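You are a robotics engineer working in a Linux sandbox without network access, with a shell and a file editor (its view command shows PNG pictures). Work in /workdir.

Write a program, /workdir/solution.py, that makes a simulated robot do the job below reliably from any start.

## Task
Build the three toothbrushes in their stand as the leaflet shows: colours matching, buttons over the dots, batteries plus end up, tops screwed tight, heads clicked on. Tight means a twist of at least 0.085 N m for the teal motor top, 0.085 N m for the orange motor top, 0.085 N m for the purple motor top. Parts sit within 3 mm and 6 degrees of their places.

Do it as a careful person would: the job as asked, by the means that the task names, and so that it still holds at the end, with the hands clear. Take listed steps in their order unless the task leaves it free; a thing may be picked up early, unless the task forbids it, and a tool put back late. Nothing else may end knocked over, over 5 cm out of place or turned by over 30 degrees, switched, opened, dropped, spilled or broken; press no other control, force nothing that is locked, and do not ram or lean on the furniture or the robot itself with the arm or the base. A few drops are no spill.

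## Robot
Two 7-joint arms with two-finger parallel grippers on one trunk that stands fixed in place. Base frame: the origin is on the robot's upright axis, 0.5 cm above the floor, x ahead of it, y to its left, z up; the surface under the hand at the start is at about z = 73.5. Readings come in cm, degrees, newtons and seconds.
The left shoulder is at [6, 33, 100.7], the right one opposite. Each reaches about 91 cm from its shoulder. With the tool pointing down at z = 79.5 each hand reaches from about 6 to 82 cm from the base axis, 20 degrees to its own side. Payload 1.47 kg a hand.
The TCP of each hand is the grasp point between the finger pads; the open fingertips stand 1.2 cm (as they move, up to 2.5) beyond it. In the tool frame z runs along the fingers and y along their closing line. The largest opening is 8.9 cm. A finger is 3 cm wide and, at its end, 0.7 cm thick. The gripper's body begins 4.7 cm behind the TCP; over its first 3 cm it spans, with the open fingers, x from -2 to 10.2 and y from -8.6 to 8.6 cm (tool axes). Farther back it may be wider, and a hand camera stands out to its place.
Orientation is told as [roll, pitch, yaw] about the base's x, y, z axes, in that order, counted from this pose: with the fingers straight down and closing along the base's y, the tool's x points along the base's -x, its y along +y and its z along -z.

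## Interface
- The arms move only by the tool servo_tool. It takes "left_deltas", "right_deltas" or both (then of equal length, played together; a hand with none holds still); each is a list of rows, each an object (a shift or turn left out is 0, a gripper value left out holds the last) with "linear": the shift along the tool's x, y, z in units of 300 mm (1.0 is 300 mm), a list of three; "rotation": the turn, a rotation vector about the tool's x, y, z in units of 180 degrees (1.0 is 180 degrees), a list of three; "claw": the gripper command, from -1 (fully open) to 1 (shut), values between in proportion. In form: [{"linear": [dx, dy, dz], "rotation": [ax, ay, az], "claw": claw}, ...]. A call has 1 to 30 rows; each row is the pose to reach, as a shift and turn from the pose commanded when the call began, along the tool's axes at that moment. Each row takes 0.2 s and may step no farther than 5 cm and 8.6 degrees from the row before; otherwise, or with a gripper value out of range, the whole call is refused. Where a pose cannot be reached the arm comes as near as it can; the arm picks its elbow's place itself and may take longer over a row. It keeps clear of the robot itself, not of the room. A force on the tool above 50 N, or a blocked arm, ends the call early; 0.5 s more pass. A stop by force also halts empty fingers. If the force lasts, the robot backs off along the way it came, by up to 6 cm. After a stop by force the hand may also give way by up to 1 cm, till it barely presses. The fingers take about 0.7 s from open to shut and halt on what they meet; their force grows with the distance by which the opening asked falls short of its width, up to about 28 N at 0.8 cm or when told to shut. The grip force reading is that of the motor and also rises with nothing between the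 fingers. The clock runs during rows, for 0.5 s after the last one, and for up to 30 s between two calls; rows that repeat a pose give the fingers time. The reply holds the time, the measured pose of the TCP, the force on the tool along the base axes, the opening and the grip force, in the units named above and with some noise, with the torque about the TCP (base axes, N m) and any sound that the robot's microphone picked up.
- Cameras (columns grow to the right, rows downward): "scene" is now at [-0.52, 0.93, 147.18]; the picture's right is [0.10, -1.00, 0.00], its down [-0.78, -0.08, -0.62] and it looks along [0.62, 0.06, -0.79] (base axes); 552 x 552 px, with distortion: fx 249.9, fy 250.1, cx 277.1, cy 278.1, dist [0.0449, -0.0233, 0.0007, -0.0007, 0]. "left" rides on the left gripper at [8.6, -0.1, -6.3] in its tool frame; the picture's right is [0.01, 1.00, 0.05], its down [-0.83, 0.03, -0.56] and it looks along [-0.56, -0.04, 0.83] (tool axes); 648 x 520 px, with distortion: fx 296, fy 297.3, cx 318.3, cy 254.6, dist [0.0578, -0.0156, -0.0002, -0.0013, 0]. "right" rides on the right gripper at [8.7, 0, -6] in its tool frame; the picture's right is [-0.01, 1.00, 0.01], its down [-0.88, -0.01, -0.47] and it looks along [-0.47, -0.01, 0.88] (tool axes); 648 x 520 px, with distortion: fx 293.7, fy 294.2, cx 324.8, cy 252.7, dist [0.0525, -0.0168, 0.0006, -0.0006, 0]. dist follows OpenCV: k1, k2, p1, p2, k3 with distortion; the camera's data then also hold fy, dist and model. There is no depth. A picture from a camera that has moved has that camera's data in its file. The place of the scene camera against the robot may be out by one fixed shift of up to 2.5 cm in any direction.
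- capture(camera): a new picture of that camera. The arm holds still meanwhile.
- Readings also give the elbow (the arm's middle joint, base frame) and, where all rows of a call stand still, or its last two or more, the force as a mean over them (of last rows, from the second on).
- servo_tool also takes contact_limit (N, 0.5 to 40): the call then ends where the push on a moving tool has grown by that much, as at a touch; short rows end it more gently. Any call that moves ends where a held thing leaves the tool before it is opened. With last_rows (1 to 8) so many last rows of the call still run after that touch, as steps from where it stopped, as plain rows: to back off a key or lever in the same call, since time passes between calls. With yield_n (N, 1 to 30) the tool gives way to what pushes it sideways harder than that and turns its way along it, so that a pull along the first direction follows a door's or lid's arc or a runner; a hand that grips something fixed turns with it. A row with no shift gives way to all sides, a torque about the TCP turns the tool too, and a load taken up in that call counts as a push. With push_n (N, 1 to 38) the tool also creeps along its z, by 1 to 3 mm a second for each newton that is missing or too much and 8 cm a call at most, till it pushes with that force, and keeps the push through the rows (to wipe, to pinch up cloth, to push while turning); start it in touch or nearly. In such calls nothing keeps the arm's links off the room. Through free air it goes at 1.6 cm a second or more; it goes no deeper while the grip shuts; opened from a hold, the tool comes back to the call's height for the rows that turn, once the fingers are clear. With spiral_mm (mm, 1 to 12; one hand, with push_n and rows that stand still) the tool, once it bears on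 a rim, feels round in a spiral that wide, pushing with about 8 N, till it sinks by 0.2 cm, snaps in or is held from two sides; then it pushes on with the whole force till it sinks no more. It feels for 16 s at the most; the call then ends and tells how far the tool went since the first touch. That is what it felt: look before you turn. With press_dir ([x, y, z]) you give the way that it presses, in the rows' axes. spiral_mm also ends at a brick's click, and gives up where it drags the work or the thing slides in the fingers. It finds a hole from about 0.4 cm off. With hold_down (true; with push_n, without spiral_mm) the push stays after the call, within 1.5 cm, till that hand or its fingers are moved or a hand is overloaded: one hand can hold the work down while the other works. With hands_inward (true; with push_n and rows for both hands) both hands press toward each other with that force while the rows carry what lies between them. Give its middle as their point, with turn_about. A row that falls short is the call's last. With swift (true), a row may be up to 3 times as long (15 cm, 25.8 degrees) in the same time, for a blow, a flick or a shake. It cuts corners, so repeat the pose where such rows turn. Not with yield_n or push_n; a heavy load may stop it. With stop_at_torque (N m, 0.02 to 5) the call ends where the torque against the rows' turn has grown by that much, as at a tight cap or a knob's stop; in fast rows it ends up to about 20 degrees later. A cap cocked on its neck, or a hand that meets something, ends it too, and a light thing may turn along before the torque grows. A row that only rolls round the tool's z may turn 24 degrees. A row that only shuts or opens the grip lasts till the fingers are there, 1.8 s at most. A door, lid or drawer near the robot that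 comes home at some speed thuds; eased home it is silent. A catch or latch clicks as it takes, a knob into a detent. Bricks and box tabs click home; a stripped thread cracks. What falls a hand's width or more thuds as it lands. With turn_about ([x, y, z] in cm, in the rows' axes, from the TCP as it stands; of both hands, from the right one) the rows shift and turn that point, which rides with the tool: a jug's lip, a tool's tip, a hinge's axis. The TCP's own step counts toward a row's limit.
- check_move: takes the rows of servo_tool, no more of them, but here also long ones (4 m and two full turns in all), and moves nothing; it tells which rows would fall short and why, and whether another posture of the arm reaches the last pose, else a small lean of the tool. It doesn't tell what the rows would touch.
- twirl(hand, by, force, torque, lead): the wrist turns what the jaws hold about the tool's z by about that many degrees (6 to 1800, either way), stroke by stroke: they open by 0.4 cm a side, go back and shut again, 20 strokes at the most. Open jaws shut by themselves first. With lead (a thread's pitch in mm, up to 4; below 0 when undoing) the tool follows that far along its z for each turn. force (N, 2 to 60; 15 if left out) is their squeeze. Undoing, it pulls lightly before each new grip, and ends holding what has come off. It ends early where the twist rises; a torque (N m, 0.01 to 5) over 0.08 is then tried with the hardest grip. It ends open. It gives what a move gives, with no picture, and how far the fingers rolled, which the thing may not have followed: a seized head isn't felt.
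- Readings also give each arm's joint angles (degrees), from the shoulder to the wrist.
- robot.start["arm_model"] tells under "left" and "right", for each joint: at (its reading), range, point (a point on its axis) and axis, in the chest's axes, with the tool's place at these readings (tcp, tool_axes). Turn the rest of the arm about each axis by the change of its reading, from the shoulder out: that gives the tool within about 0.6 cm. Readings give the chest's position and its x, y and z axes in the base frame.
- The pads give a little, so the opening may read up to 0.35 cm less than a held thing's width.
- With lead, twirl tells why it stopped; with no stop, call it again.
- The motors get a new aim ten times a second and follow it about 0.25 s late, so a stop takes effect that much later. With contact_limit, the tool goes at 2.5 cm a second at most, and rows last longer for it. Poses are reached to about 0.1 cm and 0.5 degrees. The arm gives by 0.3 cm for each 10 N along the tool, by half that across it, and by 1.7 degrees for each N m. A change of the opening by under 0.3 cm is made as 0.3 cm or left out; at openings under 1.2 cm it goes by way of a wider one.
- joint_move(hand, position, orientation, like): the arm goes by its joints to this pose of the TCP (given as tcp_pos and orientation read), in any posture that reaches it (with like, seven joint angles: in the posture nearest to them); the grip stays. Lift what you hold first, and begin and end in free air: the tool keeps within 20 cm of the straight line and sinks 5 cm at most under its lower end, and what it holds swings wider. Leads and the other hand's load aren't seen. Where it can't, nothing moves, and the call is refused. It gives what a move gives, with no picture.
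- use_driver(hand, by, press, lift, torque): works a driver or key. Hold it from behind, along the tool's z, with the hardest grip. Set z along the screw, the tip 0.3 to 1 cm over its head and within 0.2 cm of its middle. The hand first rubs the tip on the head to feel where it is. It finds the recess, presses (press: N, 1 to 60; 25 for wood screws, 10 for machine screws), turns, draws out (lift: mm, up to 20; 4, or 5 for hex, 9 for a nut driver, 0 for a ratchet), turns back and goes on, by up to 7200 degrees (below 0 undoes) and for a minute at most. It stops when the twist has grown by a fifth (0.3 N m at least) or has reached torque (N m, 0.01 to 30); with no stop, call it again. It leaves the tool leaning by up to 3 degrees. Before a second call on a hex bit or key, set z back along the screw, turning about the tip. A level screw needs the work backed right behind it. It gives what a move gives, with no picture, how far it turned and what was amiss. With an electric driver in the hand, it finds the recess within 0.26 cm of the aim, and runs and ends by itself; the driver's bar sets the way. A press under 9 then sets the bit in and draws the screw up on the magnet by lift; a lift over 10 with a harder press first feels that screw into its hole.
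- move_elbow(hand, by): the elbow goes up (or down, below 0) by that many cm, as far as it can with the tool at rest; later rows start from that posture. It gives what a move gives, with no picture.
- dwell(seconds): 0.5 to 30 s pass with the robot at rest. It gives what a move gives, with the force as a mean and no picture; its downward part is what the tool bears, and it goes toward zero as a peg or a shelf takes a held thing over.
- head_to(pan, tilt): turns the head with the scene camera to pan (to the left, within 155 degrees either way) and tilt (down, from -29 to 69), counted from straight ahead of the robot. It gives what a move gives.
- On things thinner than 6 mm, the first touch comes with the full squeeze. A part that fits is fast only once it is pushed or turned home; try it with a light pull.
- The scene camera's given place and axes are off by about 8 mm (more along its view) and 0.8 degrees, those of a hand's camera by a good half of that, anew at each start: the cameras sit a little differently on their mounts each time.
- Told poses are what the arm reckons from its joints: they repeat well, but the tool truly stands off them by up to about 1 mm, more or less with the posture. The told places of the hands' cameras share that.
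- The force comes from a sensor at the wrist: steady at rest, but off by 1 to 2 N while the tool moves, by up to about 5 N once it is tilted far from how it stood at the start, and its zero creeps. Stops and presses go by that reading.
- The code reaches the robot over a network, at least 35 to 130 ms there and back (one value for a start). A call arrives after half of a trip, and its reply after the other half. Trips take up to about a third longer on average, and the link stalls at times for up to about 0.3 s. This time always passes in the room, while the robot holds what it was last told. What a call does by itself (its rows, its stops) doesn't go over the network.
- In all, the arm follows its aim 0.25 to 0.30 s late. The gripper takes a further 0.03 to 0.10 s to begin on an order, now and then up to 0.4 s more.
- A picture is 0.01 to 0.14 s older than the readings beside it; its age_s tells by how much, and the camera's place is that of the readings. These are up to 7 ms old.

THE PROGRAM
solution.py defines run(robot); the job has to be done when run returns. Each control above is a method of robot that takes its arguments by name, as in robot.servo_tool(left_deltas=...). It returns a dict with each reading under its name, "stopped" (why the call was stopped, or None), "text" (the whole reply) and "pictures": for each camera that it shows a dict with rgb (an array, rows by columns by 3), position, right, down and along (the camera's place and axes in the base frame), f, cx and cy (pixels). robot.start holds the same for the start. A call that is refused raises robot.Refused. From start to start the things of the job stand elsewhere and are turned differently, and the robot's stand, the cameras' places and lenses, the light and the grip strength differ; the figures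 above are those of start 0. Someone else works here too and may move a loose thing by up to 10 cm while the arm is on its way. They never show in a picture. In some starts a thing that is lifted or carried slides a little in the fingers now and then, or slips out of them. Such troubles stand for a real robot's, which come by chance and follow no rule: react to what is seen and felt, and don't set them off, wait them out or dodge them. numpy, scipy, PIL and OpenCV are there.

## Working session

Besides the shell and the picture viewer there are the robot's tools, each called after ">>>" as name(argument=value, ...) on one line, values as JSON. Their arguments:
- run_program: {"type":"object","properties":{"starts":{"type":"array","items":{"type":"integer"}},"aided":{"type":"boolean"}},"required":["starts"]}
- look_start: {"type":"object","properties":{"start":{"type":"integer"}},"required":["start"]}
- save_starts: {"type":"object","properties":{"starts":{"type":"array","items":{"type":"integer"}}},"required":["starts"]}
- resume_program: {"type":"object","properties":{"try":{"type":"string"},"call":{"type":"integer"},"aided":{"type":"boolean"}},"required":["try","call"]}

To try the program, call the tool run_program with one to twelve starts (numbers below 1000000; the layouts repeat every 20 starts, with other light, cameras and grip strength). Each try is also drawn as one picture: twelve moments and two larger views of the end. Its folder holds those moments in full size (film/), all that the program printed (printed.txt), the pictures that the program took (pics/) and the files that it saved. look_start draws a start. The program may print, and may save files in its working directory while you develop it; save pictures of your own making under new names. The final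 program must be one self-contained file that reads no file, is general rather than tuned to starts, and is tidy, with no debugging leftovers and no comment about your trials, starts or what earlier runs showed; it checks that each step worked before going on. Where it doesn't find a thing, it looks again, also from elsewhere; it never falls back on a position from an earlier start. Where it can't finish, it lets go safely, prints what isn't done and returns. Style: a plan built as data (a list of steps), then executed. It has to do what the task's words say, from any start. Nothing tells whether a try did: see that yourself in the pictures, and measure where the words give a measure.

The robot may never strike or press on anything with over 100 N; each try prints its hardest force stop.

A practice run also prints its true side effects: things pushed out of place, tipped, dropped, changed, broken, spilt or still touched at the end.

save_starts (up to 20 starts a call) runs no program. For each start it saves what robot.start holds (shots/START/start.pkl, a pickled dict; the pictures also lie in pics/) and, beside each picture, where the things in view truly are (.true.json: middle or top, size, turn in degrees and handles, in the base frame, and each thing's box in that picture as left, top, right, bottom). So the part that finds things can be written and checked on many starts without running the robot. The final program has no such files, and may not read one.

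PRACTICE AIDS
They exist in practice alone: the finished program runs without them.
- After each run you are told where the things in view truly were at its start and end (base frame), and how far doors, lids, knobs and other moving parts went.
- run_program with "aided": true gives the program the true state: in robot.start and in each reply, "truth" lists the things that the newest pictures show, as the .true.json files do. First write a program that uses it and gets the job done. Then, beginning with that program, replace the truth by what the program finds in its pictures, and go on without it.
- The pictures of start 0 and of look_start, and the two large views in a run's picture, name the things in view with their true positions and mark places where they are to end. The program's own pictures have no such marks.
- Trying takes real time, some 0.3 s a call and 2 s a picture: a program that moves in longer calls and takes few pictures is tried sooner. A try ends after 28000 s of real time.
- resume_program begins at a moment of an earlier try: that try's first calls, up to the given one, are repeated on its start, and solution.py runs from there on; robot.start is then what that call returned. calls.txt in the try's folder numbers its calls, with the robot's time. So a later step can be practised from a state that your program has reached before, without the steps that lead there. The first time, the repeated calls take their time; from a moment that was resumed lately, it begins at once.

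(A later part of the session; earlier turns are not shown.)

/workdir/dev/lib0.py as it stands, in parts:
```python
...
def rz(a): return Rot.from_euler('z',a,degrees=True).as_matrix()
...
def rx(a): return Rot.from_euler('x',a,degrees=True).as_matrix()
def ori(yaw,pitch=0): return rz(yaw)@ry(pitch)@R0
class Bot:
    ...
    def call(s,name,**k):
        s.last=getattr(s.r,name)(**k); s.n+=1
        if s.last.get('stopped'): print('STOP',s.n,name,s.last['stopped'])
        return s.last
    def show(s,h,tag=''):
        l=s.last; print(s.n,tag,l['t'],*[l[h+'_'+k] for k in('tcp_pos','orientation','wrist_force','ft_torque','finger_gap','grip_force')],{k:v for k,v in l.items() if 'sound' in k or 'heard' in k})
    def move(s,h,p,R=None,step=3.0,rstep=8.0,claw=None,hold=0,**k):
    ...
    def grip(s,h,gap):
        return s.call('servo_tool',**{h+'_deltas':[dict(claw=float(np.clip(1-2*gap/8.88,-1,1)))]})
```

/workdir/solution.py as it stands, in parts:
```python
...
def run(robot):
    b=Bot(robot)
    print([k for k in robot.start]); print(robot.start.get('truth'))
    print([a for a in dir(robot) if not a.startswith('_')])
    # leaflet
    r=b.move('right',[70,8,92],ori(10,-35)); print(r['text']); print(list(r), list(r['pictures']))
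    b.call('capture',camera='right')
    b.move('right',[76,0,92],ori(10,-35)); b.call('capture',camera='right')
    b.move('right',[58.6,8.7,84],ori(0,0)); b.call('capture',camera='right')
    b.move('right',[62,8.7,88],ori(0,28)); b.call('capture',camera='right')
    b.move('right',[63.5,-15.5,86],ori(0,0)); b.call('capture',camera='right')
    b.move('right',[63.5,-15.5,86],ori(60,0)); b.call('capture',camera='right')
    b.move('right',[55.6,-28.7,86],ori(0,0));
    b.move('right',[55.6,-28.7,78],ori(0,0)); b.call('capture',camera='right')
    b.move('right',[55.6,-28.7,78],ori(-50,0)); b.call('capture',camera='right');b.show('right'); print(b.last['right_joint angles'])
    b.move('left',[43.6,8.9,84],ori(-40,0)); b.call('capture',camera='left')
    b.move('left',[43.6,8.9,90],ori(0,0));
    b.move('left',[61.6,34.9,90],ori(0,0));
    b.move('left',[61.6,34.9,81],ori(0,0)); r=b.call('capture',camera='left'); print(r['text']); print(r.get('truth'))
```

>>> run_program(starts=[0], aided=true)

```text
start 0: the program crashed; ended at 3 s after 2 calls; force stops 0; side effects: none; picture: runs/003_start0/film.png
truly, at the start (base frame, cm): toothbrush stand middle [58.6, 8.7, 75.3], turned -81.0 degrees; teal toothbrush handle middle [43.6, 8.9, 77.1], turned 4.0 degrees; toothbrush battery middle [61.6, 34.9, 76.0], turned -151.0 degrees; orange toothbrush handle middle [68.9, 23.9, 77.1], turned -70.0 degrees; toothbrush battery middle [67.5, 42.7, 76.0], turned 0.0 degrees; purple toothbrush handle middle [37.8, 19.2, 77.1], turned 69.0 degrees; toothbrush battery middle [70.6, 6.8, 76.0], turned -31.0 degrees; teal motor top middle [75.4, -26.8, 74.6], turned 76.0 degrees; teal brush head middle [63.1, -15.0, 78.0], turned -80.0 degrees; orange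 motor top middle [70.0, 16.1, 74.7], turned 131.0 degrees; orange brush head middle [63.4, -10.0, 78.0], turned -90.0 degrees; purple motor top middle [55.6, -28.7, 74.7], turned -143.0 degrees; purple brush head middle [65.0, -21.3, 78.0], turned -99.0 degrees; battery block middle [54.0, 34.7, 74.4], turned -73.0 degrees; peg block middle [63.9, -15.7, 74.7], turned -85.0 degrees
truly, at the end (base frame, cm): toothbrush stand middle [58.6, 8.7, 75.3], turned -81.0 degrees; teal toothbrush handle middle [43.6, 8.9, 77.1], turned 4.0 degrees; toothbrush battery middle [61.6, 34.9, 76.0], turned -151.0 degrees; orange toothbrush handle middle [68.9, 23.9, 77.1], turned -70.0 degrees; toothbrush battery middle [67.5, 42.7, 76.0], turned 0.0 degrees; purple toothbrush handle middle [37.8, 19.2, 77.1], turned 69.0 degrees; toothbrush battery middle [70.6, 6.8, 76.0], turned -31.0 degrees; teal motor top middle [75.4, -26.8, 74.6], turned 76.0 degrees; teal brush head middle [63.1, -15.0, 78.0], turned -80.0 degrees; orange motor top middle [70.0, 16.1, 74.7], turned 131.0 degrees; orange brush head middle [63.4, -10.0, 78.0], turned -90.0 degrees; purple motor top middle [55.6, -28.7, 74.7], turned -143.0 degrees; purple brush head middle [65.0, -21.3, 78.0], turned -99.0 degrees; leaflet middle [89.5, 16.5, 86.8], turned -80.0 degrees; battery block middle [54.0, 34.7, 74.4], turned -73.0 degrees; peg block middle [63.9, -15.7, 74.7], turned -85.0 degrees
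e': 'purple motor top', 'centre': [55.6, -28.7, 74.7], 'size': [2.5, 2.5, 5.4], 'yaw': -143.0, 'tilt': 99, 'foot_top_z': [73.0, 76.3]}, {'name': 'purple brush head', 'centre': [65.0, -21.3, 78.0], 'size': [1.3, 1.7, 6.7], 'yaw': -99.0, 'tilt': 0, 'foot_top_z': [74.7, 81.4]}, {'name': 'battery block', 'centre': [54.0, 34.7, 74.4], 'size': [14.6, 4.9, 1.8], 'yaw': -73.0, 'tilt': 0, 'foot_top_z': [73.5, 75.3]}, {'name': 'peg block', 'centre': [63.9, -15.7, 74.7], 'size': [14.8, 4.9, 2.4], 'yaw': -85.0, 'tilt': 0, 'foot_top_z': [73.5, 75.9]}]
['Refused', 'start']
t: 3.0
left_tcp_pos: [45.79, 27.47, 97.94]
left_orientation: [0.1, 0.0, 0.0]
left_wrist_force: [0.3, -0.1, -0.1]
left_ft_torque: [0.01, 0.04, 0.01]
left_finger_gap: 8.88
left_grip_force: 0.0
left_joint angles: [62.9, -21.3, -49.3, 128.4, -17.5, 66.9, -157.3]
left_elbow: [6.1, 41.5, 129.2]
right_tcp_pos: [69.96, 8.02, 92.0]
right_orientation: [-0.1, -34.9, 10.3]
right_wrist_force: [0.2, -0.2, -0.2]
right_ft_torque: [0.07, 0.05, 0.04]
right_finger_gap: 8.88
right_grip_force: 0.1
right_joint angles: [34.8, 41.1, 0.0, 78.4, -27.5, 31.1, -135.4]
right_elbow: [25.11, -19.69, 119.29]
right joints allow a turn about the tool's z of: [360.0, -50.0]
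chest position: [-0.02, -0.01, 100.7]
chest axes: [[1.0, 0.0001, 0.0], [-0.0001, 1.0, 0.0], [0.0, 0.0, 1.0]]
head pan, tilt: [5.5, 51.8]
['stopped', 'text', 't', 'left_tcp_pos', 'left_orientation', 'left_wrist_force', 'left_ft_torque', 'left_finger_gap', 'left_grip_force', 'left_joint angles', 'left_elbow', 'right_tcp_pos', 'right_orientation', 'right_wrist_force', 'right_ft_torque', 'right_finger_gap', 'right_grip_force', 'right_joint angles', 'right_elbow', "right joints allow a turn about the tool's z of", 'chest position', 'chest axes', 'head pan, tilt', 'truth', 'pictures'] []
Traceback (most recent call last):
  File "solution.py", line 40, in run
    b.move('right',[76,0,92],ori(10,-35)); b.call('capture',camera='right')
    ~~~~~~^^^^^^^^^^^^^^^^^^^^^^^^^^^^^^^
  File "solution.py", line 22, in move
    p0,Ra=s.pose(h)
          ~~~~~~^^^
  File "solution.py", line 13, in pose
    def pose(s,h): return np.array(s.last[h+'_tcp_pos']),rpy2R(s.last[h+'_orientation'])
                                   ~~~~~~^^^^^^^^^^^^^^
KeyError: 'right_tcp_pos'
```

```bash
cd /workdir; python3 - <<'E'
for f in ['dev/lib0.py','solution.py']:
    s=open(f).read()
    s=s.replace("s.last=getattr(s.r,name)(**k)","s.last={**s.last,**getattr(s.r,name)(**k)}")
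    s=s.replace("    print([k for k in robot.start]); print(robot.start.get('truth'))\n","").replace("; print(r['text']); print(list(r), list(r['pictures']))","").replace("; print(r.get('truth'))","")
    open(f,'w').write(s)
E
```

```text
(no output)
```

>>> run_program(starts=[0], aided=true)

```text
start 0: the program ran to its end; ended at 27 s after 23 calls; force stops 0; side effects: none; picture: runs/004_start0/film.png
truly, at the start (base frame, cm): toothbrush stand middle [58.6, 8.7, 75.3], turned -81.0 degrees; teal toothbrush handle middle [43.6, 8.9, 77.1], turned 4.0 degrees; toothbrush battery middle [61.6, 34.9, 76.0], turned -151.0 degrees; orange toothbrush handle middle [68.9, 23.9, 77.1], turned -70.0 degrees; toothbrush battery middle [67.5, 42.7, 76.0], turned 0.0 degrees; purple toothbrush handle middle [37.8, 19.2, 77.1], turned 69.0 degrees; toothbrush battery middle [70.6, 6.8, 76.0], turned -31.0 degrees; teal motor top middle [75.4, -26.8, 74.6], turned 76.0 degrees; teal brush head middle [63.1, -15.0, 78.0], turned -80.0 degrees; orange motor top middle [70.0, 16.1, 74.7], turned 131.0 degrees; orange brush head middle [63.4, -10.0, 78.0], turned -90.0 degrees; purple motor top middle [55.6, -28.7, 74.7], turned -143.0 degrees; purple brush head middle [65.0, -21.3, 78.0], turned -99.0 degrees; battery block middle [54.0, 34.7, 74.4], turned -73.0 degrees; peg block middle [63.9, -15.7, 74.7], turned -85.0 degrees
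truly, at the end (base frame, cm): toothbrush stand middle [58.6, 8.7, 75.3], turned -81.0 degrees; teal toothbrush handle middle [43.6, 8.9, 77.1], turned 4.0 degrees; toothbrush battery middle [61.6, 34.9, 76.0], turned -151.0 degrees; orange toothbrush handle middle [68.9, 23.9, 77.1], turned -70.0 degrees; toothbrush battery middle [67.5, 42.7, 76.0], turned 0.0 degrees; purple toothbrush handle middle [37.8, 19.2, 77.1], turned 69.0 degrees; toothbrush battery middle [70.6, 6.8, 76.0], turned -31.0 degrees; teal motor top middle [75.4, -26.8, 74.6], turned 76.0 degrees; teal brush head middle [63.1, -15.0, 78.0], turned -80.0 degrees; orange motor top middle [70.0, 16.1, 74.7], turned 131.0 degrees; orange brush head middle [63.4, -10.0, 78.0], turned -90.0 degrees; purple motor top middle [55.6, -28.7, 74.7], turned -143.0 degrees; purple brush head middle [65.0, -21.3, 78.0], turned -99.0 degrees; battery block middle [54.0, 34.7, 74.4], turned -73.0 degrees; peg block middle [63.9, -15.7, 74.7], turned -85.0 degrees; leaflet middle [89.5, 16.5, 86.8], turned -80.0 degrees
['Refused', 'start']
17  18.3 [55.67, -28.68, 77.96] [0.0, -0.3, -50.0] [0.1, 0.1, -0.1] [0.0, 0.03, 0.0] 8.88 0.1 {}
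[-63.4, 88.9, 92.2, 115.5, -88.4, 91.6, -77.9]
taken
```

```bash
cd /workdir; ls -R runs/004_start0; cat runs/004_start0/calls.txt | head -8 | cut -c1-200; cat > dev/mos.py <<'E'
import sys,cv2,numpy as np
def mosaic(ims,cols):
    h=max(i.shape[0] for i in ims); w=max(i.shape[1] for i in ims)
    ims=[cv2.copyMakeBorder(i,0,h-i.shape[0],0,w-i.shape[1],0) for i in ims]
    while len(ims)%cols: ims.append(np.zeros_like(ims[0]))
    return np.vstack([np.hstack(ims[i:i+cols]) for i in range(0,len(ims),cols)])
if __name__=='__main__':
    # mos.py cols scale file[:x0,y0,x1,y1] ...
    cols=int(sys.argv[1]); sc=float(sys.argv[2]); ims=[]
    for a in sys.argv[3:]:
        f,*c=a.split(':'); im=cv2.imread(f)
        if c:
            x0,y0,x1,y1=map(int,c[0].split(',')); im=im[y0:y1,x0:x1]
        im=cv2.resize(im,None,fx=sc,fy=sc,interpolation=cv2.INTER_CUBIC if sc>1 else cv2.INTER_AREA)
        cv2.putText(im,f.split('/')[-1][:-4],(3,12),0,0.4,(0,0,255),1); ims.append(im)
    cv2.imwrite('/workdir/pics/m.png',mosaic(ims,cols))
E
python3 dev/mos.py 3 0.8 $(ls runs/004_start0/pics/*.png | grep -v 000_ | tail -9)
```

```text
runs/004_start0:
calls.txt
film
film.png
pics
printed.txt
solution.py

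runs/004_start0/film:
00_0s.png
01_0s.png
02_7s.png
03_7s.png
04_13s.png
05_13s.png
06_18s.png
07_18s.png
08_25s.png
09_25s.png
10_27s.png
11_27s.png

runs/004_start0/pics:
000_left.json
000_left.png
000_right.json
000_right.png
000_scene.json
000_scene.png
002_right.json
002_right.png
004_right.json
004_right.png
007_right.json
007_right.png
009_right.json
009_right.png
011_right.json
011_right.png
014_right.json
014_right.png
017_right.json
017_right.png
020_right.json
020_right.png
022_left.json
022_left.png
027_left.json
027_left.png
1 3.0 s servo_tool
2 3.0 s capture
3 4.4 s servo_tool
4 4.4 s capture
5 6.8 s servo_tool
6 6.8 s capture
7 8.0 s servo_tool
8 8.0 s capture
```

View /workdir/pics/m.png

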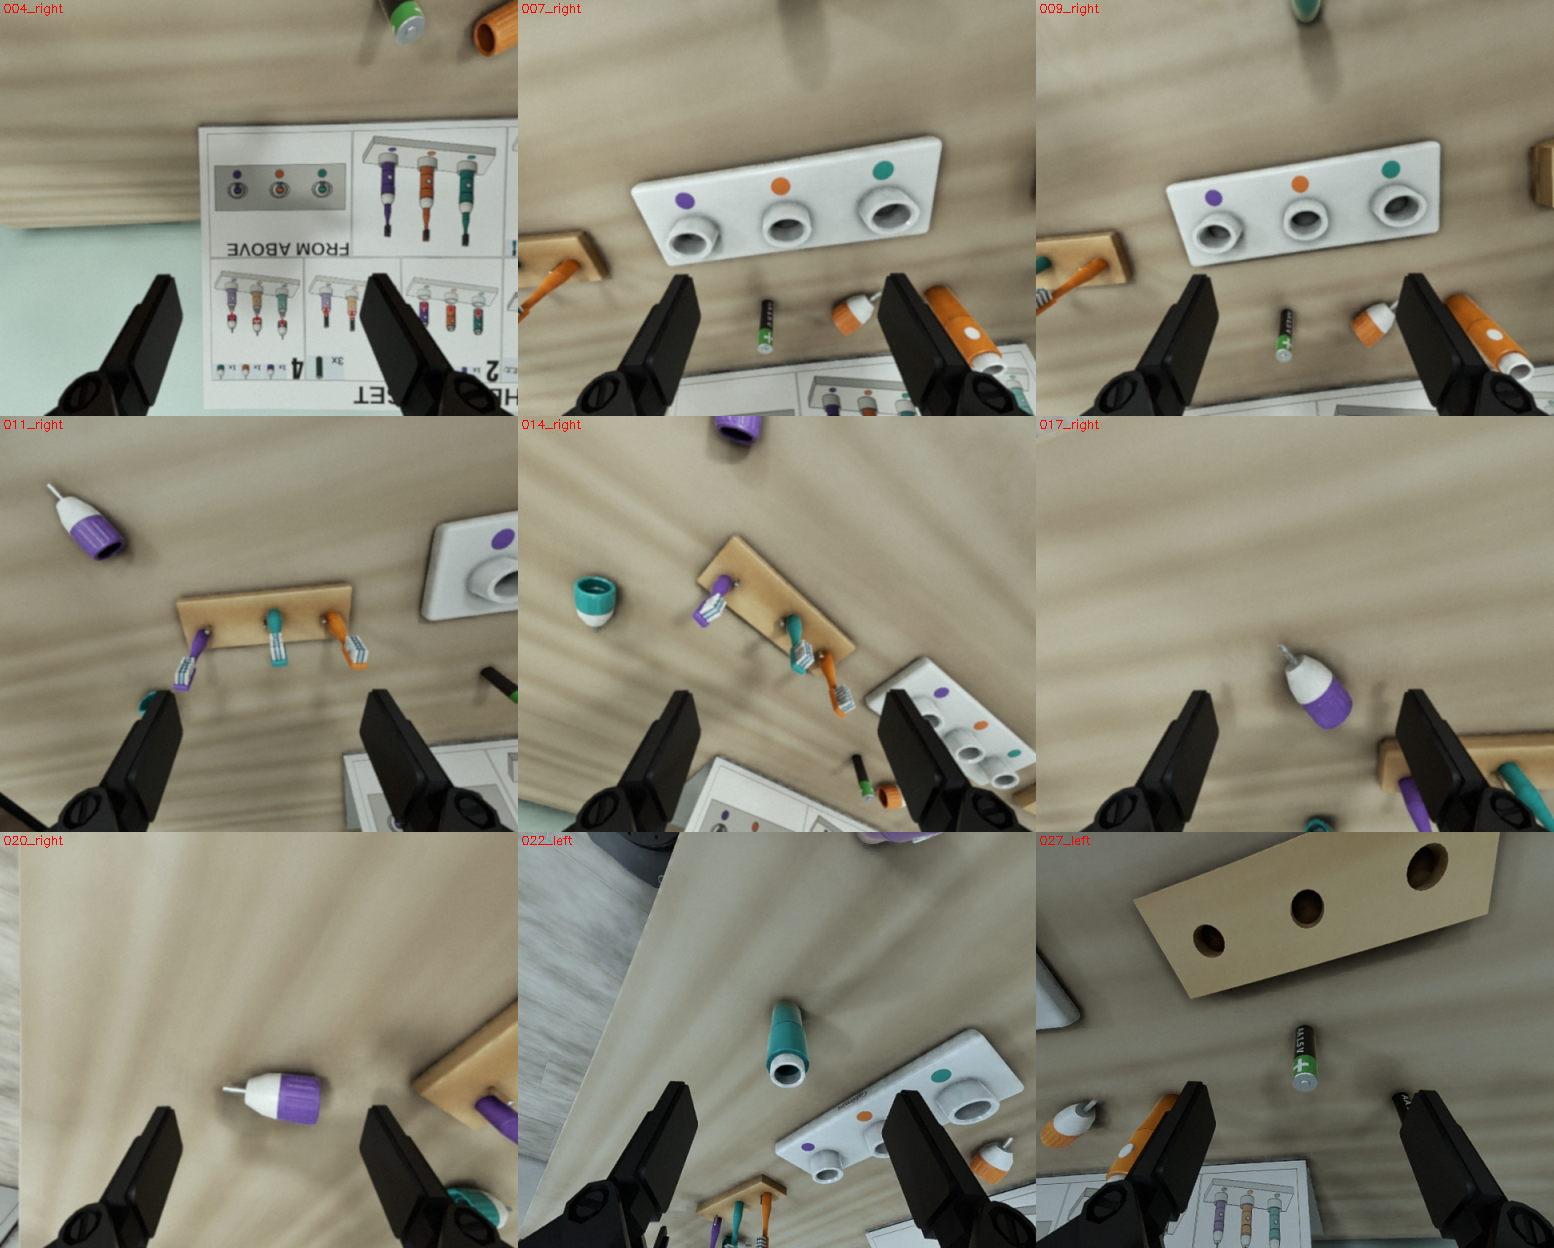

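View /workdir/runs/004_start0/film.png

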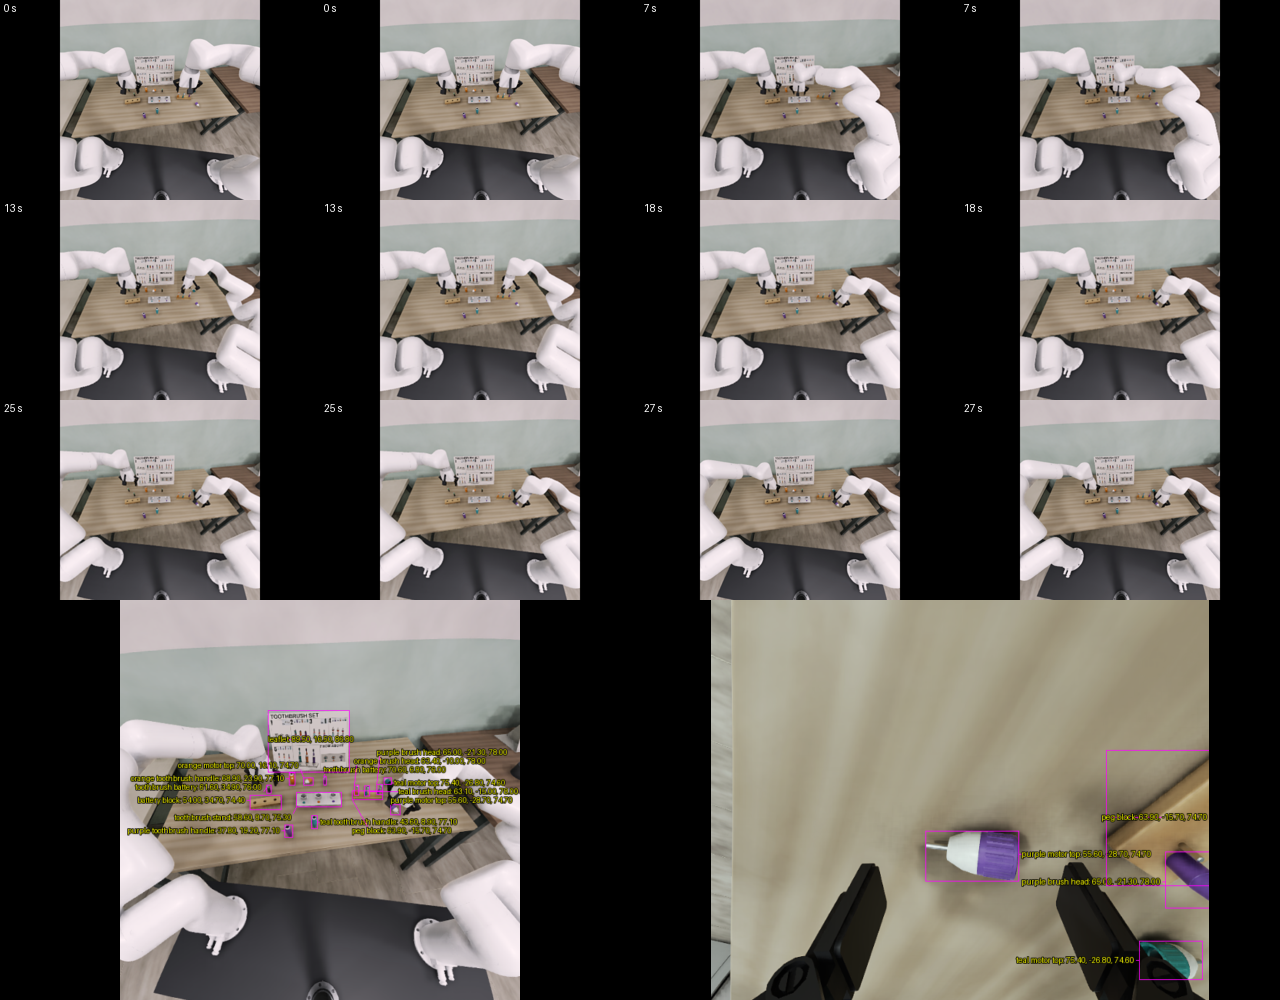

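```bash
cd /workdir; python3 - <<'E'
import cv2,numpy as np
P='runs/004_start0/pics/'
a=cv2.imread(P+'002_right.png')[::-1,::-1]; b=cv2.imread(P+'004_right.png')[::-1,::-1]
cv2.imwrite('pics/m.png',np.hstack([cv2.resize(a[:330,80:520],None,fx=2.2,fy=2.2,interpolation=cv2.INTER_CUBIC),cv2.resize(b[40:370,:400],None,fx=2.2,fy=2.2,interpolation=cv2.INTER_CUBIC)]))
E
cp pics/m.png pics/m1.png; P=runs/004_start0/pics; python3 dev/mos.py 3 3.5 $P/007_right.png:400,190,540,310 $P/009_right.png:270,210,410,330 $P/020_right.png:270,270,410,390 $P/011_right.png:320,220,460,340 $P/022_left.png:270,205,410,325 $P/027_left.png:270,220,410,340
```

```text
(no output)
```

View /workdir/pics/m1.png

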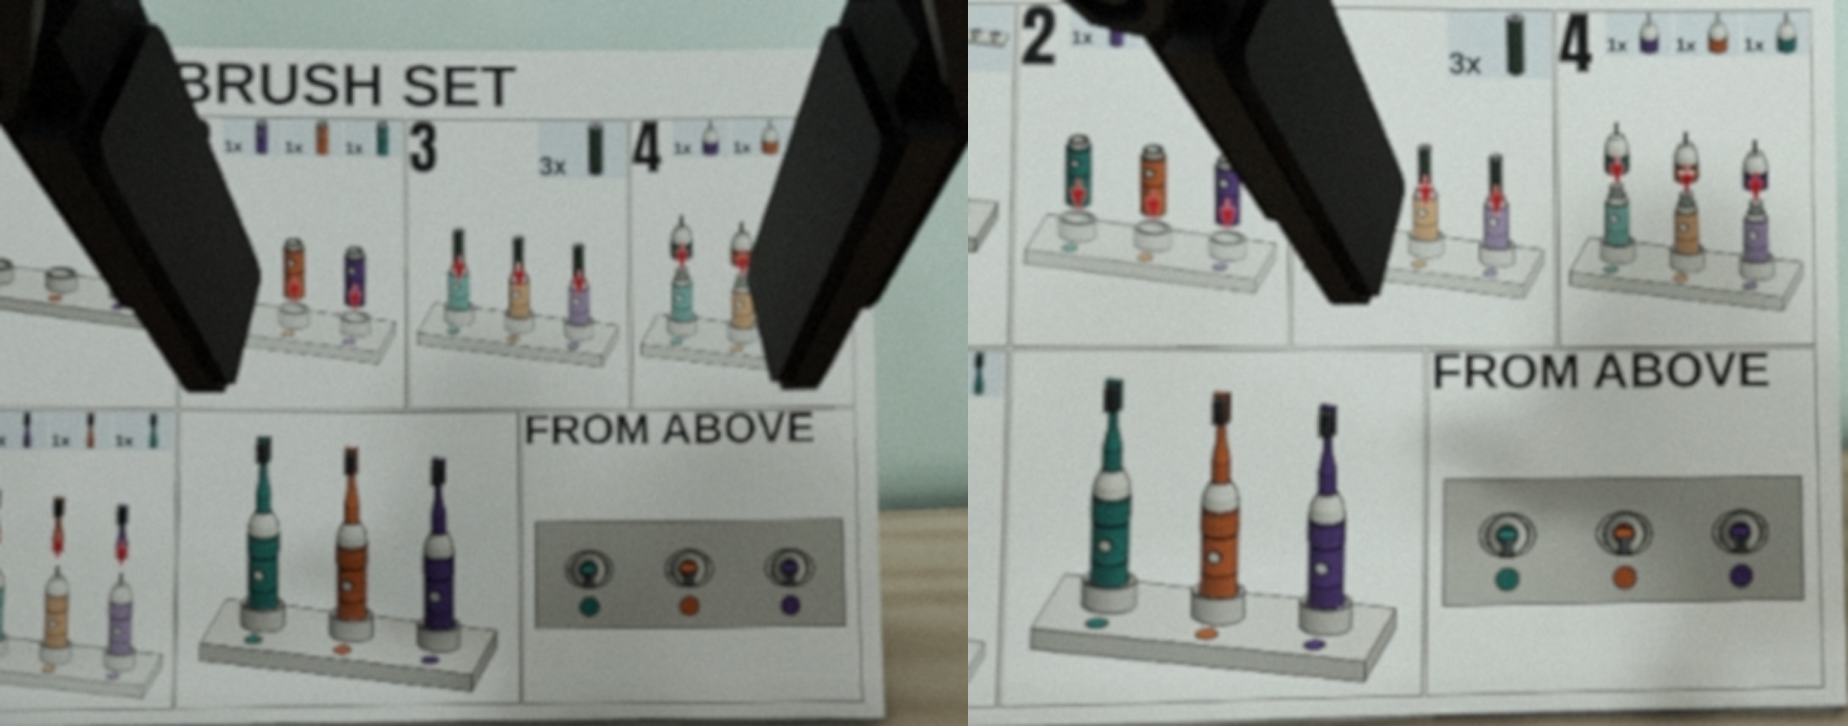

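View /workdir/pics/m.png

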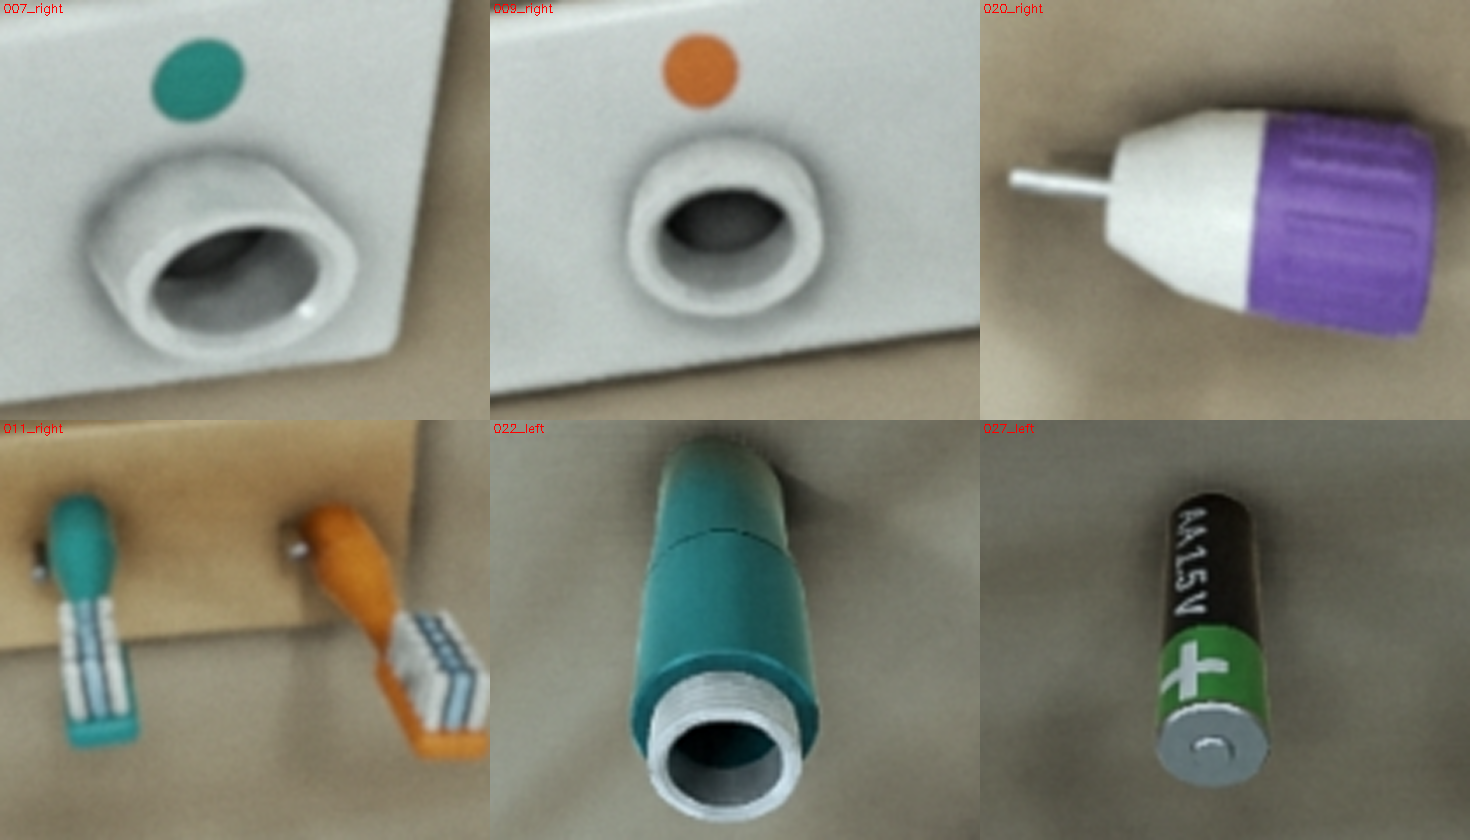

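```bash
cd /workdir; cat >> dev/lib0.py <<'E'
    def snap(s,c,tag=''):
        r=s.call('capture',camera=c)
        if not hasattr(s,'log'): s.log=[]
        s.log.append(dict(tag=tag,cam=c,pic=r['pictures'][c],rd={k:v for k,v in r.items() if k not in('pictures','text','arm_model')}))
        return r['pictures'][c]
    def save(s): pickle.dump(s.log,open('log.pkl','wb'))
    def j(s,h): print('   q',s.last[h+'_joint angles'],s.last[h+'_elbow'],s.last.get(h+" joints allow a turn about the tool's z of"))
E
cat dev/lib0.py > solution.py; cat >> solution.py <<'E'
import time
def run(robot):
    b=Bot(robot)
    r=robot.check_move(right_deltas=[dict(rotation=[0,0,.5]),dict(rotation=[0,0,1.0]),dict(rotation=[0,0,1.5])]); print(r)
    r=robot.check_move(right_deltas=[dict(rotation=[0,0,-.5]),dict(rotation=[0,0,-1.0])]); print(r)
    r=robot.check_move(right_deltas=[dict(linear=[-1,0,0]),dict(linear=[-2,0,0])]); print(r)
    r=robot.check_move(right_deltas=[dict(linear=[0,.5,0]),dict(linear=[0,1.1,0])]); print(r)
    c=np.array([58.6,8.7,0])
    for h,park,yaws in(('right',[40,-40,100],[0,-60,-120,-180,-240]),('left',[40,40,100],[0,-60,-120,-180,-240])):
        if h=='right': b.move('left',[40,45,100])
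        for y in yaws:
            t=time.time(); b.move(h,c+[0,0,86],ori(y),hold=1); t1=time.time(); b.snap(h,'cal'); b.show(h,(t1-t,time.time()-t1)); b.j(h)
            b.move(h,c+[0,0,88]+rz(y)@[5,0,0],ori(y,20)@rx(15 if y%120 else -15),hold=1); b.snap(h,'cal'); b.show(h); b.j(h)
        b.move(h,c+[0,0,100],ori(-120)); b.snap(h,'cal')
        b.move(h,park,ori(-120)); b.j(h)
    # look at right gripper with the left camera
    b.move('right',[50,-5,100],ori(-90)); b.grip('right',2.5)
    b.move('left',[50,22,97],ori(-90,-60),hold=2); b.show('left'); b.j('left'); b.snap('left','g')
    b.move('right',[50,-5,100],ori(-180),hold=2); b.snap('left','g')
    b.move('right',[50,-5,100],ori(-270),hold=2); b.snap('left','g'); b.show('right')
    b.snap('scene')
    b.save()
E
```

```text
(no output)
```

>>> run_program(starts=[0], aided=true)

```text
start 0: the program ran to its end; ended at 49 s after 60 calls; force stops 0; side effects: none; picture: runs/005_start0/film.png
truly, at the start (base frame, cm): toothbrush stand middle [58.6, 8.7, 75.3], turned -81.0 degrees; teal toothbrush handle middle [43.6, 8.9, 77.1], turned 4.0 degrees; toothbrush battery middle [61.6, 34.9, 76.0], turned -151.0 degrees; orange toothbrush handle middle [68.9, 23.9, 77.1], turned -70.0 degrees; toothbrush battery middle [67.5, 42.7, 76.0], turned 0.0 degrees; purple toothbrush handle middle [37.8, 19.2, 77.1], turned 69.0 degrees; toothbrush battery middle [70.6, 6.8, 76.0], turned -31.0 degrees; teal motor top middle [75.4, -26.8, 74.6], turned 76.0 degrees; teal brush head middle [63.1, -15.0, 78.0], turned -80.0 degrees; orange motor top middle [70.0, 16.1, 74.7], turned 131.0 degrees; orange brush head middle [63.4, -10.0, 78.0], turned -90.0 degrees; purple motor top middle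 [55.6, -28.7, 74.7], turned -143.0 degrees; purple brush head middle [65.0, -21.3, 78.0], turned -99.0 degrees; battery block middle [54.0, 34.7, 74.4], turned -73.0 degrees; peg block middle [63.9, -15.7, 74.7], turned -85.0 degrees
truly, at the end (base frame, cm): toothbrush stand middle [58.6, 8.7, 75.3], turned -81.0 degrees; teal toothbrush handle middle [43.6, 8.9, 77.1], turned 4.0 degrees; toothbrush battery middle [61.6, 34.9, 76.0], turned -151.0 degrees; orange toothbrush handle middle [68.9, 23.9, 77.1], turned -70.0 degrees; toothbrush battery middle [67.5, 42.7, 76.0], turned 0.0 degrees; purple toothbrush handle middle [37.8, 19.2, 77.1], turned 69.0 degrees; toothbrush battery middle [70.6, 6.8, 76.0], turned -31.0 degrees; teal motor top middle [75.4, -26.8, 74.6], turned 76.0 degrees; teal brush head middle [63.1, -15.0, 78.0], turned -80.0 degrees; orange motor top middle [70.0, 16.1, 74.7], turned 131.0 degrees; orange brush head middle [63.4, -10.0, 78.0], turned -90.0 degrees; purple motor top middle [55.6, -28.7, 74.7], turned -143.0 degrees; purple brush head middle [65.0, -21.3, 78.0], turned -99.0 degrees; battery block middle [54.0, 34.7, 74.4], turned -73.0 degrees; peg block middle [63.9, -15.7, 74.7], turned -85.0 degrees; leaflet middle [89.5, 16.5, 86.8], turned -80.0 degrees
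61] [190.0, -150.0]
26 (2.3344922065734863, 0.8790996074676514) 31.1 [54.95, 15.84, 88.72] [-0.1, -0.1, 0.0] [-0.2, 0.4, 0.2] [-0.02, -0.02, -0.01] 8.88 0.0 {}
   q [143.9, -27.0, -118.0, 111.8, -28.1, 57.9, -141.1] [21.29, 38.4, 125.71] [50.0, -330.0]
28  31.9 [54.92, 15.85, 88.72] [-0.2, 0.0, 0.0] [0.2, 0.9, 0.0] [-0.07, 0.02, 0.01] 8.88 0.0 {}
   q [143.9, -27.0, -117.9, 111.8, -28.0, 58.0, -141.1] [21.2, 38.41, 125.71] [50.0, -330.0]
30 (0.7079422473907471, 0.6602787971496582) 32.8 [54.93, 15.8, 88.72] [-0.4, 0.0, -0.4] [0.0, 1.6, 0.0] [-0.15, 0.0, 0.01] 8.88 0.0 {}
   q [143.7, -27.2, -117.8, 111.7, -28.0, 57.9, -141.6] [21.28, 38.5, 125.6] [50.0, -330.0]
32  33.6 [54.92, 15.8, 88.72] [-0.4, 0.0, -0.4] [0.2, 1.6, -0.1] [-0.13, 0.03, 0.01] 8.88 0.1 {}
   q [143.7, -27.2, -117.8, 111.8, -28.0, 57.9, -141.6] [21.28, 38.5, 125.6] [50.0, -330.0]
34 (0.7956502437591553, 0.6348733901977539) 34.4 [54.92, 15.79, 88.72] [-0.4, 0.0, -0.4] [0.2, 1.8, -0.4] [-0.16, 0.02, 0.01] 8.88 0.2 {}
   q [143.7, -27.2, -117.8, 111.8, -28.0, 57.9, -141.6] [21.28, 38.5, 125.6] [50.0, -330.0]
36  35.3 [54.92, 15.79, 88.72] [-0.4, 0.0, -0.4] [0.2, 1.7, -0.3] [-0.15, 0.01, 0.01] 8.88 0.1 {}
   q [143.7, -27.2, -117.8, 111.8, -28.0, 57.9, -141.6] [21.28, 38.5, 125.6] [50.0, -330.0]
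38 (0.9005436897277832, 0.8513567447662354) 36.1 [54.94, 15.82, 88.7] [-0.3, 0.1, -0.9] [0.0, 1.6, -0.1] [-0.15, -0.02, 0.02] 8.88 0.1 {}
   q [143.9, -27.4, -117.8, 111.5, -28.2, 58.2, -142.0] [21.38, 38.51, 125.61] [50.0, -330.0]
40  37.0 [54.94, 15.82, 88.71] [-0.3, 0.1, -0.9] [-0.2, 2.1, 0.1] [-0.21, -0.05, 0.01] 8.88 0.0 {}
   q [143.9, -27.4, -117.8, 111.5, -28.2, 58.2, -142.0] [21.38, 38.51, 125.61] [50.0, -330.0]
42 (0.858945369720459, 0.6577267646789551) 37.8 [54.94, 15.82, 88.71] [-0.3, 0.1, -0.9] [0.2, 2.0, 0.1] [-0.21, 0.01, 0.01] 8.88 0.0 {}
   q [143.9, -27.4, -117.8, 111.5, -28.2, 58.2, -142.0] [21.38, 38.51, 125.61] [50.0, -330.0]
44  39.6 [55.3, 14.89, 88.51] [-0.8, 9.0, 35.3] [-0.2, -0.4, 0.2] [0.06, -0.03, 0.0] 8.88 0.0 {}
   q [149.4, -30.0, -124.3, 105.4, -18.6, 62.3, -113.0] [23.0, 37.98, 124.61] [80.0, -300.0]
   q [137.2, -115.7, -35.9, 118.8, -85.8, 150.5, -175.3] [28.83, 49.89, 91.8] [0.0, -360.0]
50  46.9 [45.58, 30.45, 95.79] [-3.9, 1.9, -62.7] [-0.4, 0.0, 0.1] [0.0, -0.05, 0.0] 8.88 0.1 {}
   q [137.3, -115.9, -35.9, 118.8, -85.6, 149.9, -175.1] [28.83, 49.89, 91.8] [0.0, -360.0]
55  48.5 [58.0, 6.8, 100.2] [-0.7, -1.0, -124.1] [0.0, -0.3, 0.0] [0.04, 0.01, 0.0] 2.48 0.1 {}
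```

```bash
cd /workdir; head -28 runs/005_start0/printed.txt | cut -c1-700
```

```text
{'stopped': None, 'text': 'every row is in reach', 'every row is in reach': '', 'truth': [{'name': 'toothbrush stand', 'centre': [58.6, 8.7, 75.3], 'size': [22.4, 7.8, 3.5], 'yaw': -81.0, 'tilt': 0, 'foot_top_z': [73.5, 77.0]}, {'name': 'teal toothbrush handle', 'centre': [43.6, 8.9, 77.1], 'size': [2.4, 2.4, 7.2], 'yaw': 4.0, 'tilt': 0, 'foot_top_z': [73.5, 80.7]}, {'name': 'toothbrush battery', 'centre': [61.6, 34.9, 76.0], 'size': [1.4, 1.4, 4.9], 'yaw': -151.0, 'tilt': 0, 'foot_top_z': [73.5, 78.4]}, {'name': 'orange toothbrush handle', 'centre': [68.9, 23.9, 77.1], 'size': [2.4, 2.4, 7.2], 'yaw': -70.0, 'tilt': 0, 'foot_top_z': [73.5, 80.7]}, {'name': 'toothbrush battery', 'centre': [67
{'stopped': None, 'text': 'right hand would fall short: row 1, 2 (row 1: joint 7 at its end (1 is at the shoulder); short by 0.0 cm and 9.0 degrees; another posture of the arm reaches the last pose)', 'right hand would fall short': 'row 1, 2 (row 1: joint 7 at its end (1 is at the shoulder); short by 0.0 cm and 9.0 degrees; another posture of the arm reaches the last pose)', 'truth': [{'name': 'toothbrush stand', 'centre': [58.6, 8.7, 75.3], 'size': [22.4, 7.8, 3.5], 'yaw': -81.0, 'tilt': 0, 'foot_top_z': [73.5, 77.0]}, {'name': 'teal toothbrush handle', 'centre': [43.6, 8.9, 77.1], 'size': [2.4, 2.4, 7.2], 'yaw': 4.0, 'tilt': 0, 'foot_top_z': [73.5, 80.7]}, {'name': 'toothbrush battery', 'c
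{'stopped': None, 'text': 'right hand would fall short: row 1, 2 (row 1: the arm is stretched; short by 6.5 cm and 0.0 degrees; no clear posture reaches the last pose from here)', 'right hand would fall short': 'row 1, 2 (row 1: the arm is stretched; short by 6.5 cm and 0.0 degrees; no clear posture reaches the last pose from here)', 'truth': [{'name': 'toothbrush stand', 'centre': [58.6, 8.7, 75.3], 'size': [22.4, 7.8, 3.5], 'yaw': -81.0, 'tilt': 0, 'foot_top_z': [73.5, 77.0]}, {'name': 'teal toothbrush handle', 'centre': [43.6, 8.9, 77.1], 'size': [2.4, 2.4, 7.2], 'yaw': 4.0, 'tilt': 0, 'foot_top_z': [73.5, 80.7]}, {'name': 'toothbrush battery', 'centre': [61.6, 34.9, 76.0], 'size': [1.4, 
{'stopped': None, 'text': 'right hand would fall short: row 2 (row 2: the arm would meet the other arm; short by 4.1 cm and 0.0 degrees; no clear posture reaches the last pose from here; it does with the tool turned by [30.0, 0.0, 0.0] degrees about the base axes)', 'right hand would fall short': 'row 2 (row 2: the arm would meet the other arm; short by 4.1 cm and 0.0 degrees; no clear posture reaches the last pose from here; it does with the tool turned by [30.0, 0.0, 0.0] degrees about the base axes)', 'truth': [{'name': 'toothbrush stand', 'centre': [58.6, 8.7, 75.3], 'size': [22.4, 7.8, 3.5], 'yaw': -81.0, 'tilt': 0, 'foot_top_z': [73.5, 77.0]}, {'name': 'teal toothbrush handle', 'centre
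3 (1.9771687984466553, 0.9645054340362549) 5.2 [58.59, 8.73, 86.06] [0.0, 0.0, 0.1] [0.4, -0.1, 0.6] [0.02, 0.06, 0.0] 8.88 0.1 {}
   q [34.3, 47.0, 6.7, 66.1, -5.3, 67.2, -139.2] [26.29, -18.39, 116.92] [340.0, -40.0]
5  6.5 [61.63, 8.63, 87.15] [9.4, 12.5, -0.7] [0.0, -0.5, 0.6] [0.06, -0.03, -0.01] 8.88 0.2 {}
   q [29.0, 69.2, 12.0, 25.2, 3.6, 91.0, -144.6] [31.03, -17.89, 106.3] [320.0, -30.0]
7 (1.5118491649627686, 0.6279065608978271) 8.9 [58.56, 8.71, 86.03] [0.2, -0.2, -60.0] [-0.1, -0.5, 0.0] [0.07, -0.01, 0.0] 8.88 0.1 {}
   q [39.2, 46.5, -1.1, 66.6, 0.6, 66.6, -81.9] [25.39, -17.4, 117.01] [280.0, -100.0]
9  10.4 [60.46, 5.33, 87.49] [-11.4, 15.4, -59.5] [-0.1, -0.4, -0.2] [0.05, 0.0, -0.02] 8.88 0.1 {}
   q [27.5, 68.3, 8.6, 25.4, 7.3, 97.8, -90.2] [31.5, -18.82, 106.71] [270.0, -90.0]
11 (1.6858830451965332, 0.5955545902252197) 13.1 [58.56, 8.71, 86.06] [0.2, -0.1, -120.1] [-0.1, -0.4, -0.2] [0.05, -0.02, 0.0] 8.88 0.1 {}
   q [41.8, 46.9, -5.4, 66.1, 4.1, 67.2, -23.4] [24.9, -16.7, 116.89] [210.0, -170.0]
13  14.7 [56.13, 4.38, 87.93] [15.1, 20.1, -119.7] [-0.1, 0.1, 0.1] [0.01, 0.01, 0.0] 8.88 0.0 {}
   q [49.8, 22.4, -12.8, 112.8, -5.8, 21.4, -13.7] [17.09, -21.59, 125.83] [230.0, -190.0]
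15 (1.7324512004852295, 0.9410696029663086) 17.3 [58.58, 8.64, 86.01] [-0.2, -0.4, 179.8] [-0.3, -0.4, -0.3] [0.05, -0.03, 0.0] 8.88 0.0 {}
   q [47.5, 47.8, -15.3, 65.9, 12.6, 68.0, 32.5] [23.99, -15.39, 116.61] [150.0, -230.0]
17  19.0 [53.66, 8.72, 88.03] [-14.8, 20.1, -179.9] [0.2, 0.2, 0.0] [0.0, 0.04, 0.02] 8.88 0.1 {}
   q [57.3, 23.8, -16.4, 111.4, 11.3, 21.3, 31.3] [16.09, -19.99, 125.47] [170.0, -250.0]
19 (1.6851487159729004, 0.6262161731719971) 21.6 [58.53, 8.68, 85.86] [0.1, 0.0, 120.0] [0.3, -0.2, -0.4] [0.03, 0.05, 0.0] 8.88 0.1 {}
   q [54.8, 50.0, -27.7, 65.8, 22.3, 69.3, 87.9] [22.6, -13.62, 116.01] [90.0, -290.0]
21  23.2 [57.24, 10.73, 87.07] [6.9, 10.1, 119.0] [-0.2, -0.2, 0.0] [0.02, -0.03, 0.01] 8.88 0.1 {}
   q [46.2, 73.4, -20.2, 16.5, 10.9, 99.9, 101.4] [27.7, -12.99, 104.4] [70.0, -280.0]
   q [36.8, 72.3, -7.9, -4.6, 8.4, 112.2, -22.6] [29.99, -15.88, 104.61] [190.0, -150.0]
26 (2.3344922065734863, 0.8790996074676514) 31.1 [54.95, 15.84, 88.72] [-0.1, -0.1, 0.0] [-0.2, 0.4, 0.2] [-0.02, -0.02, -0.01] 8.88 0.0 {}
   q [143.9, -27.0, -118.0, 111.8, -28.1, 57.9, -141.1] [21.29, 38.4, 125.71] [50.0, -330.0]
28  31.9 [54.92, 15.85, 88.72] [-0.2, 0.0, 0.0] [0.2, 0.9, 0.0] [-0.07, 0.02, 0.01] 8.88 0.0 {}
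```

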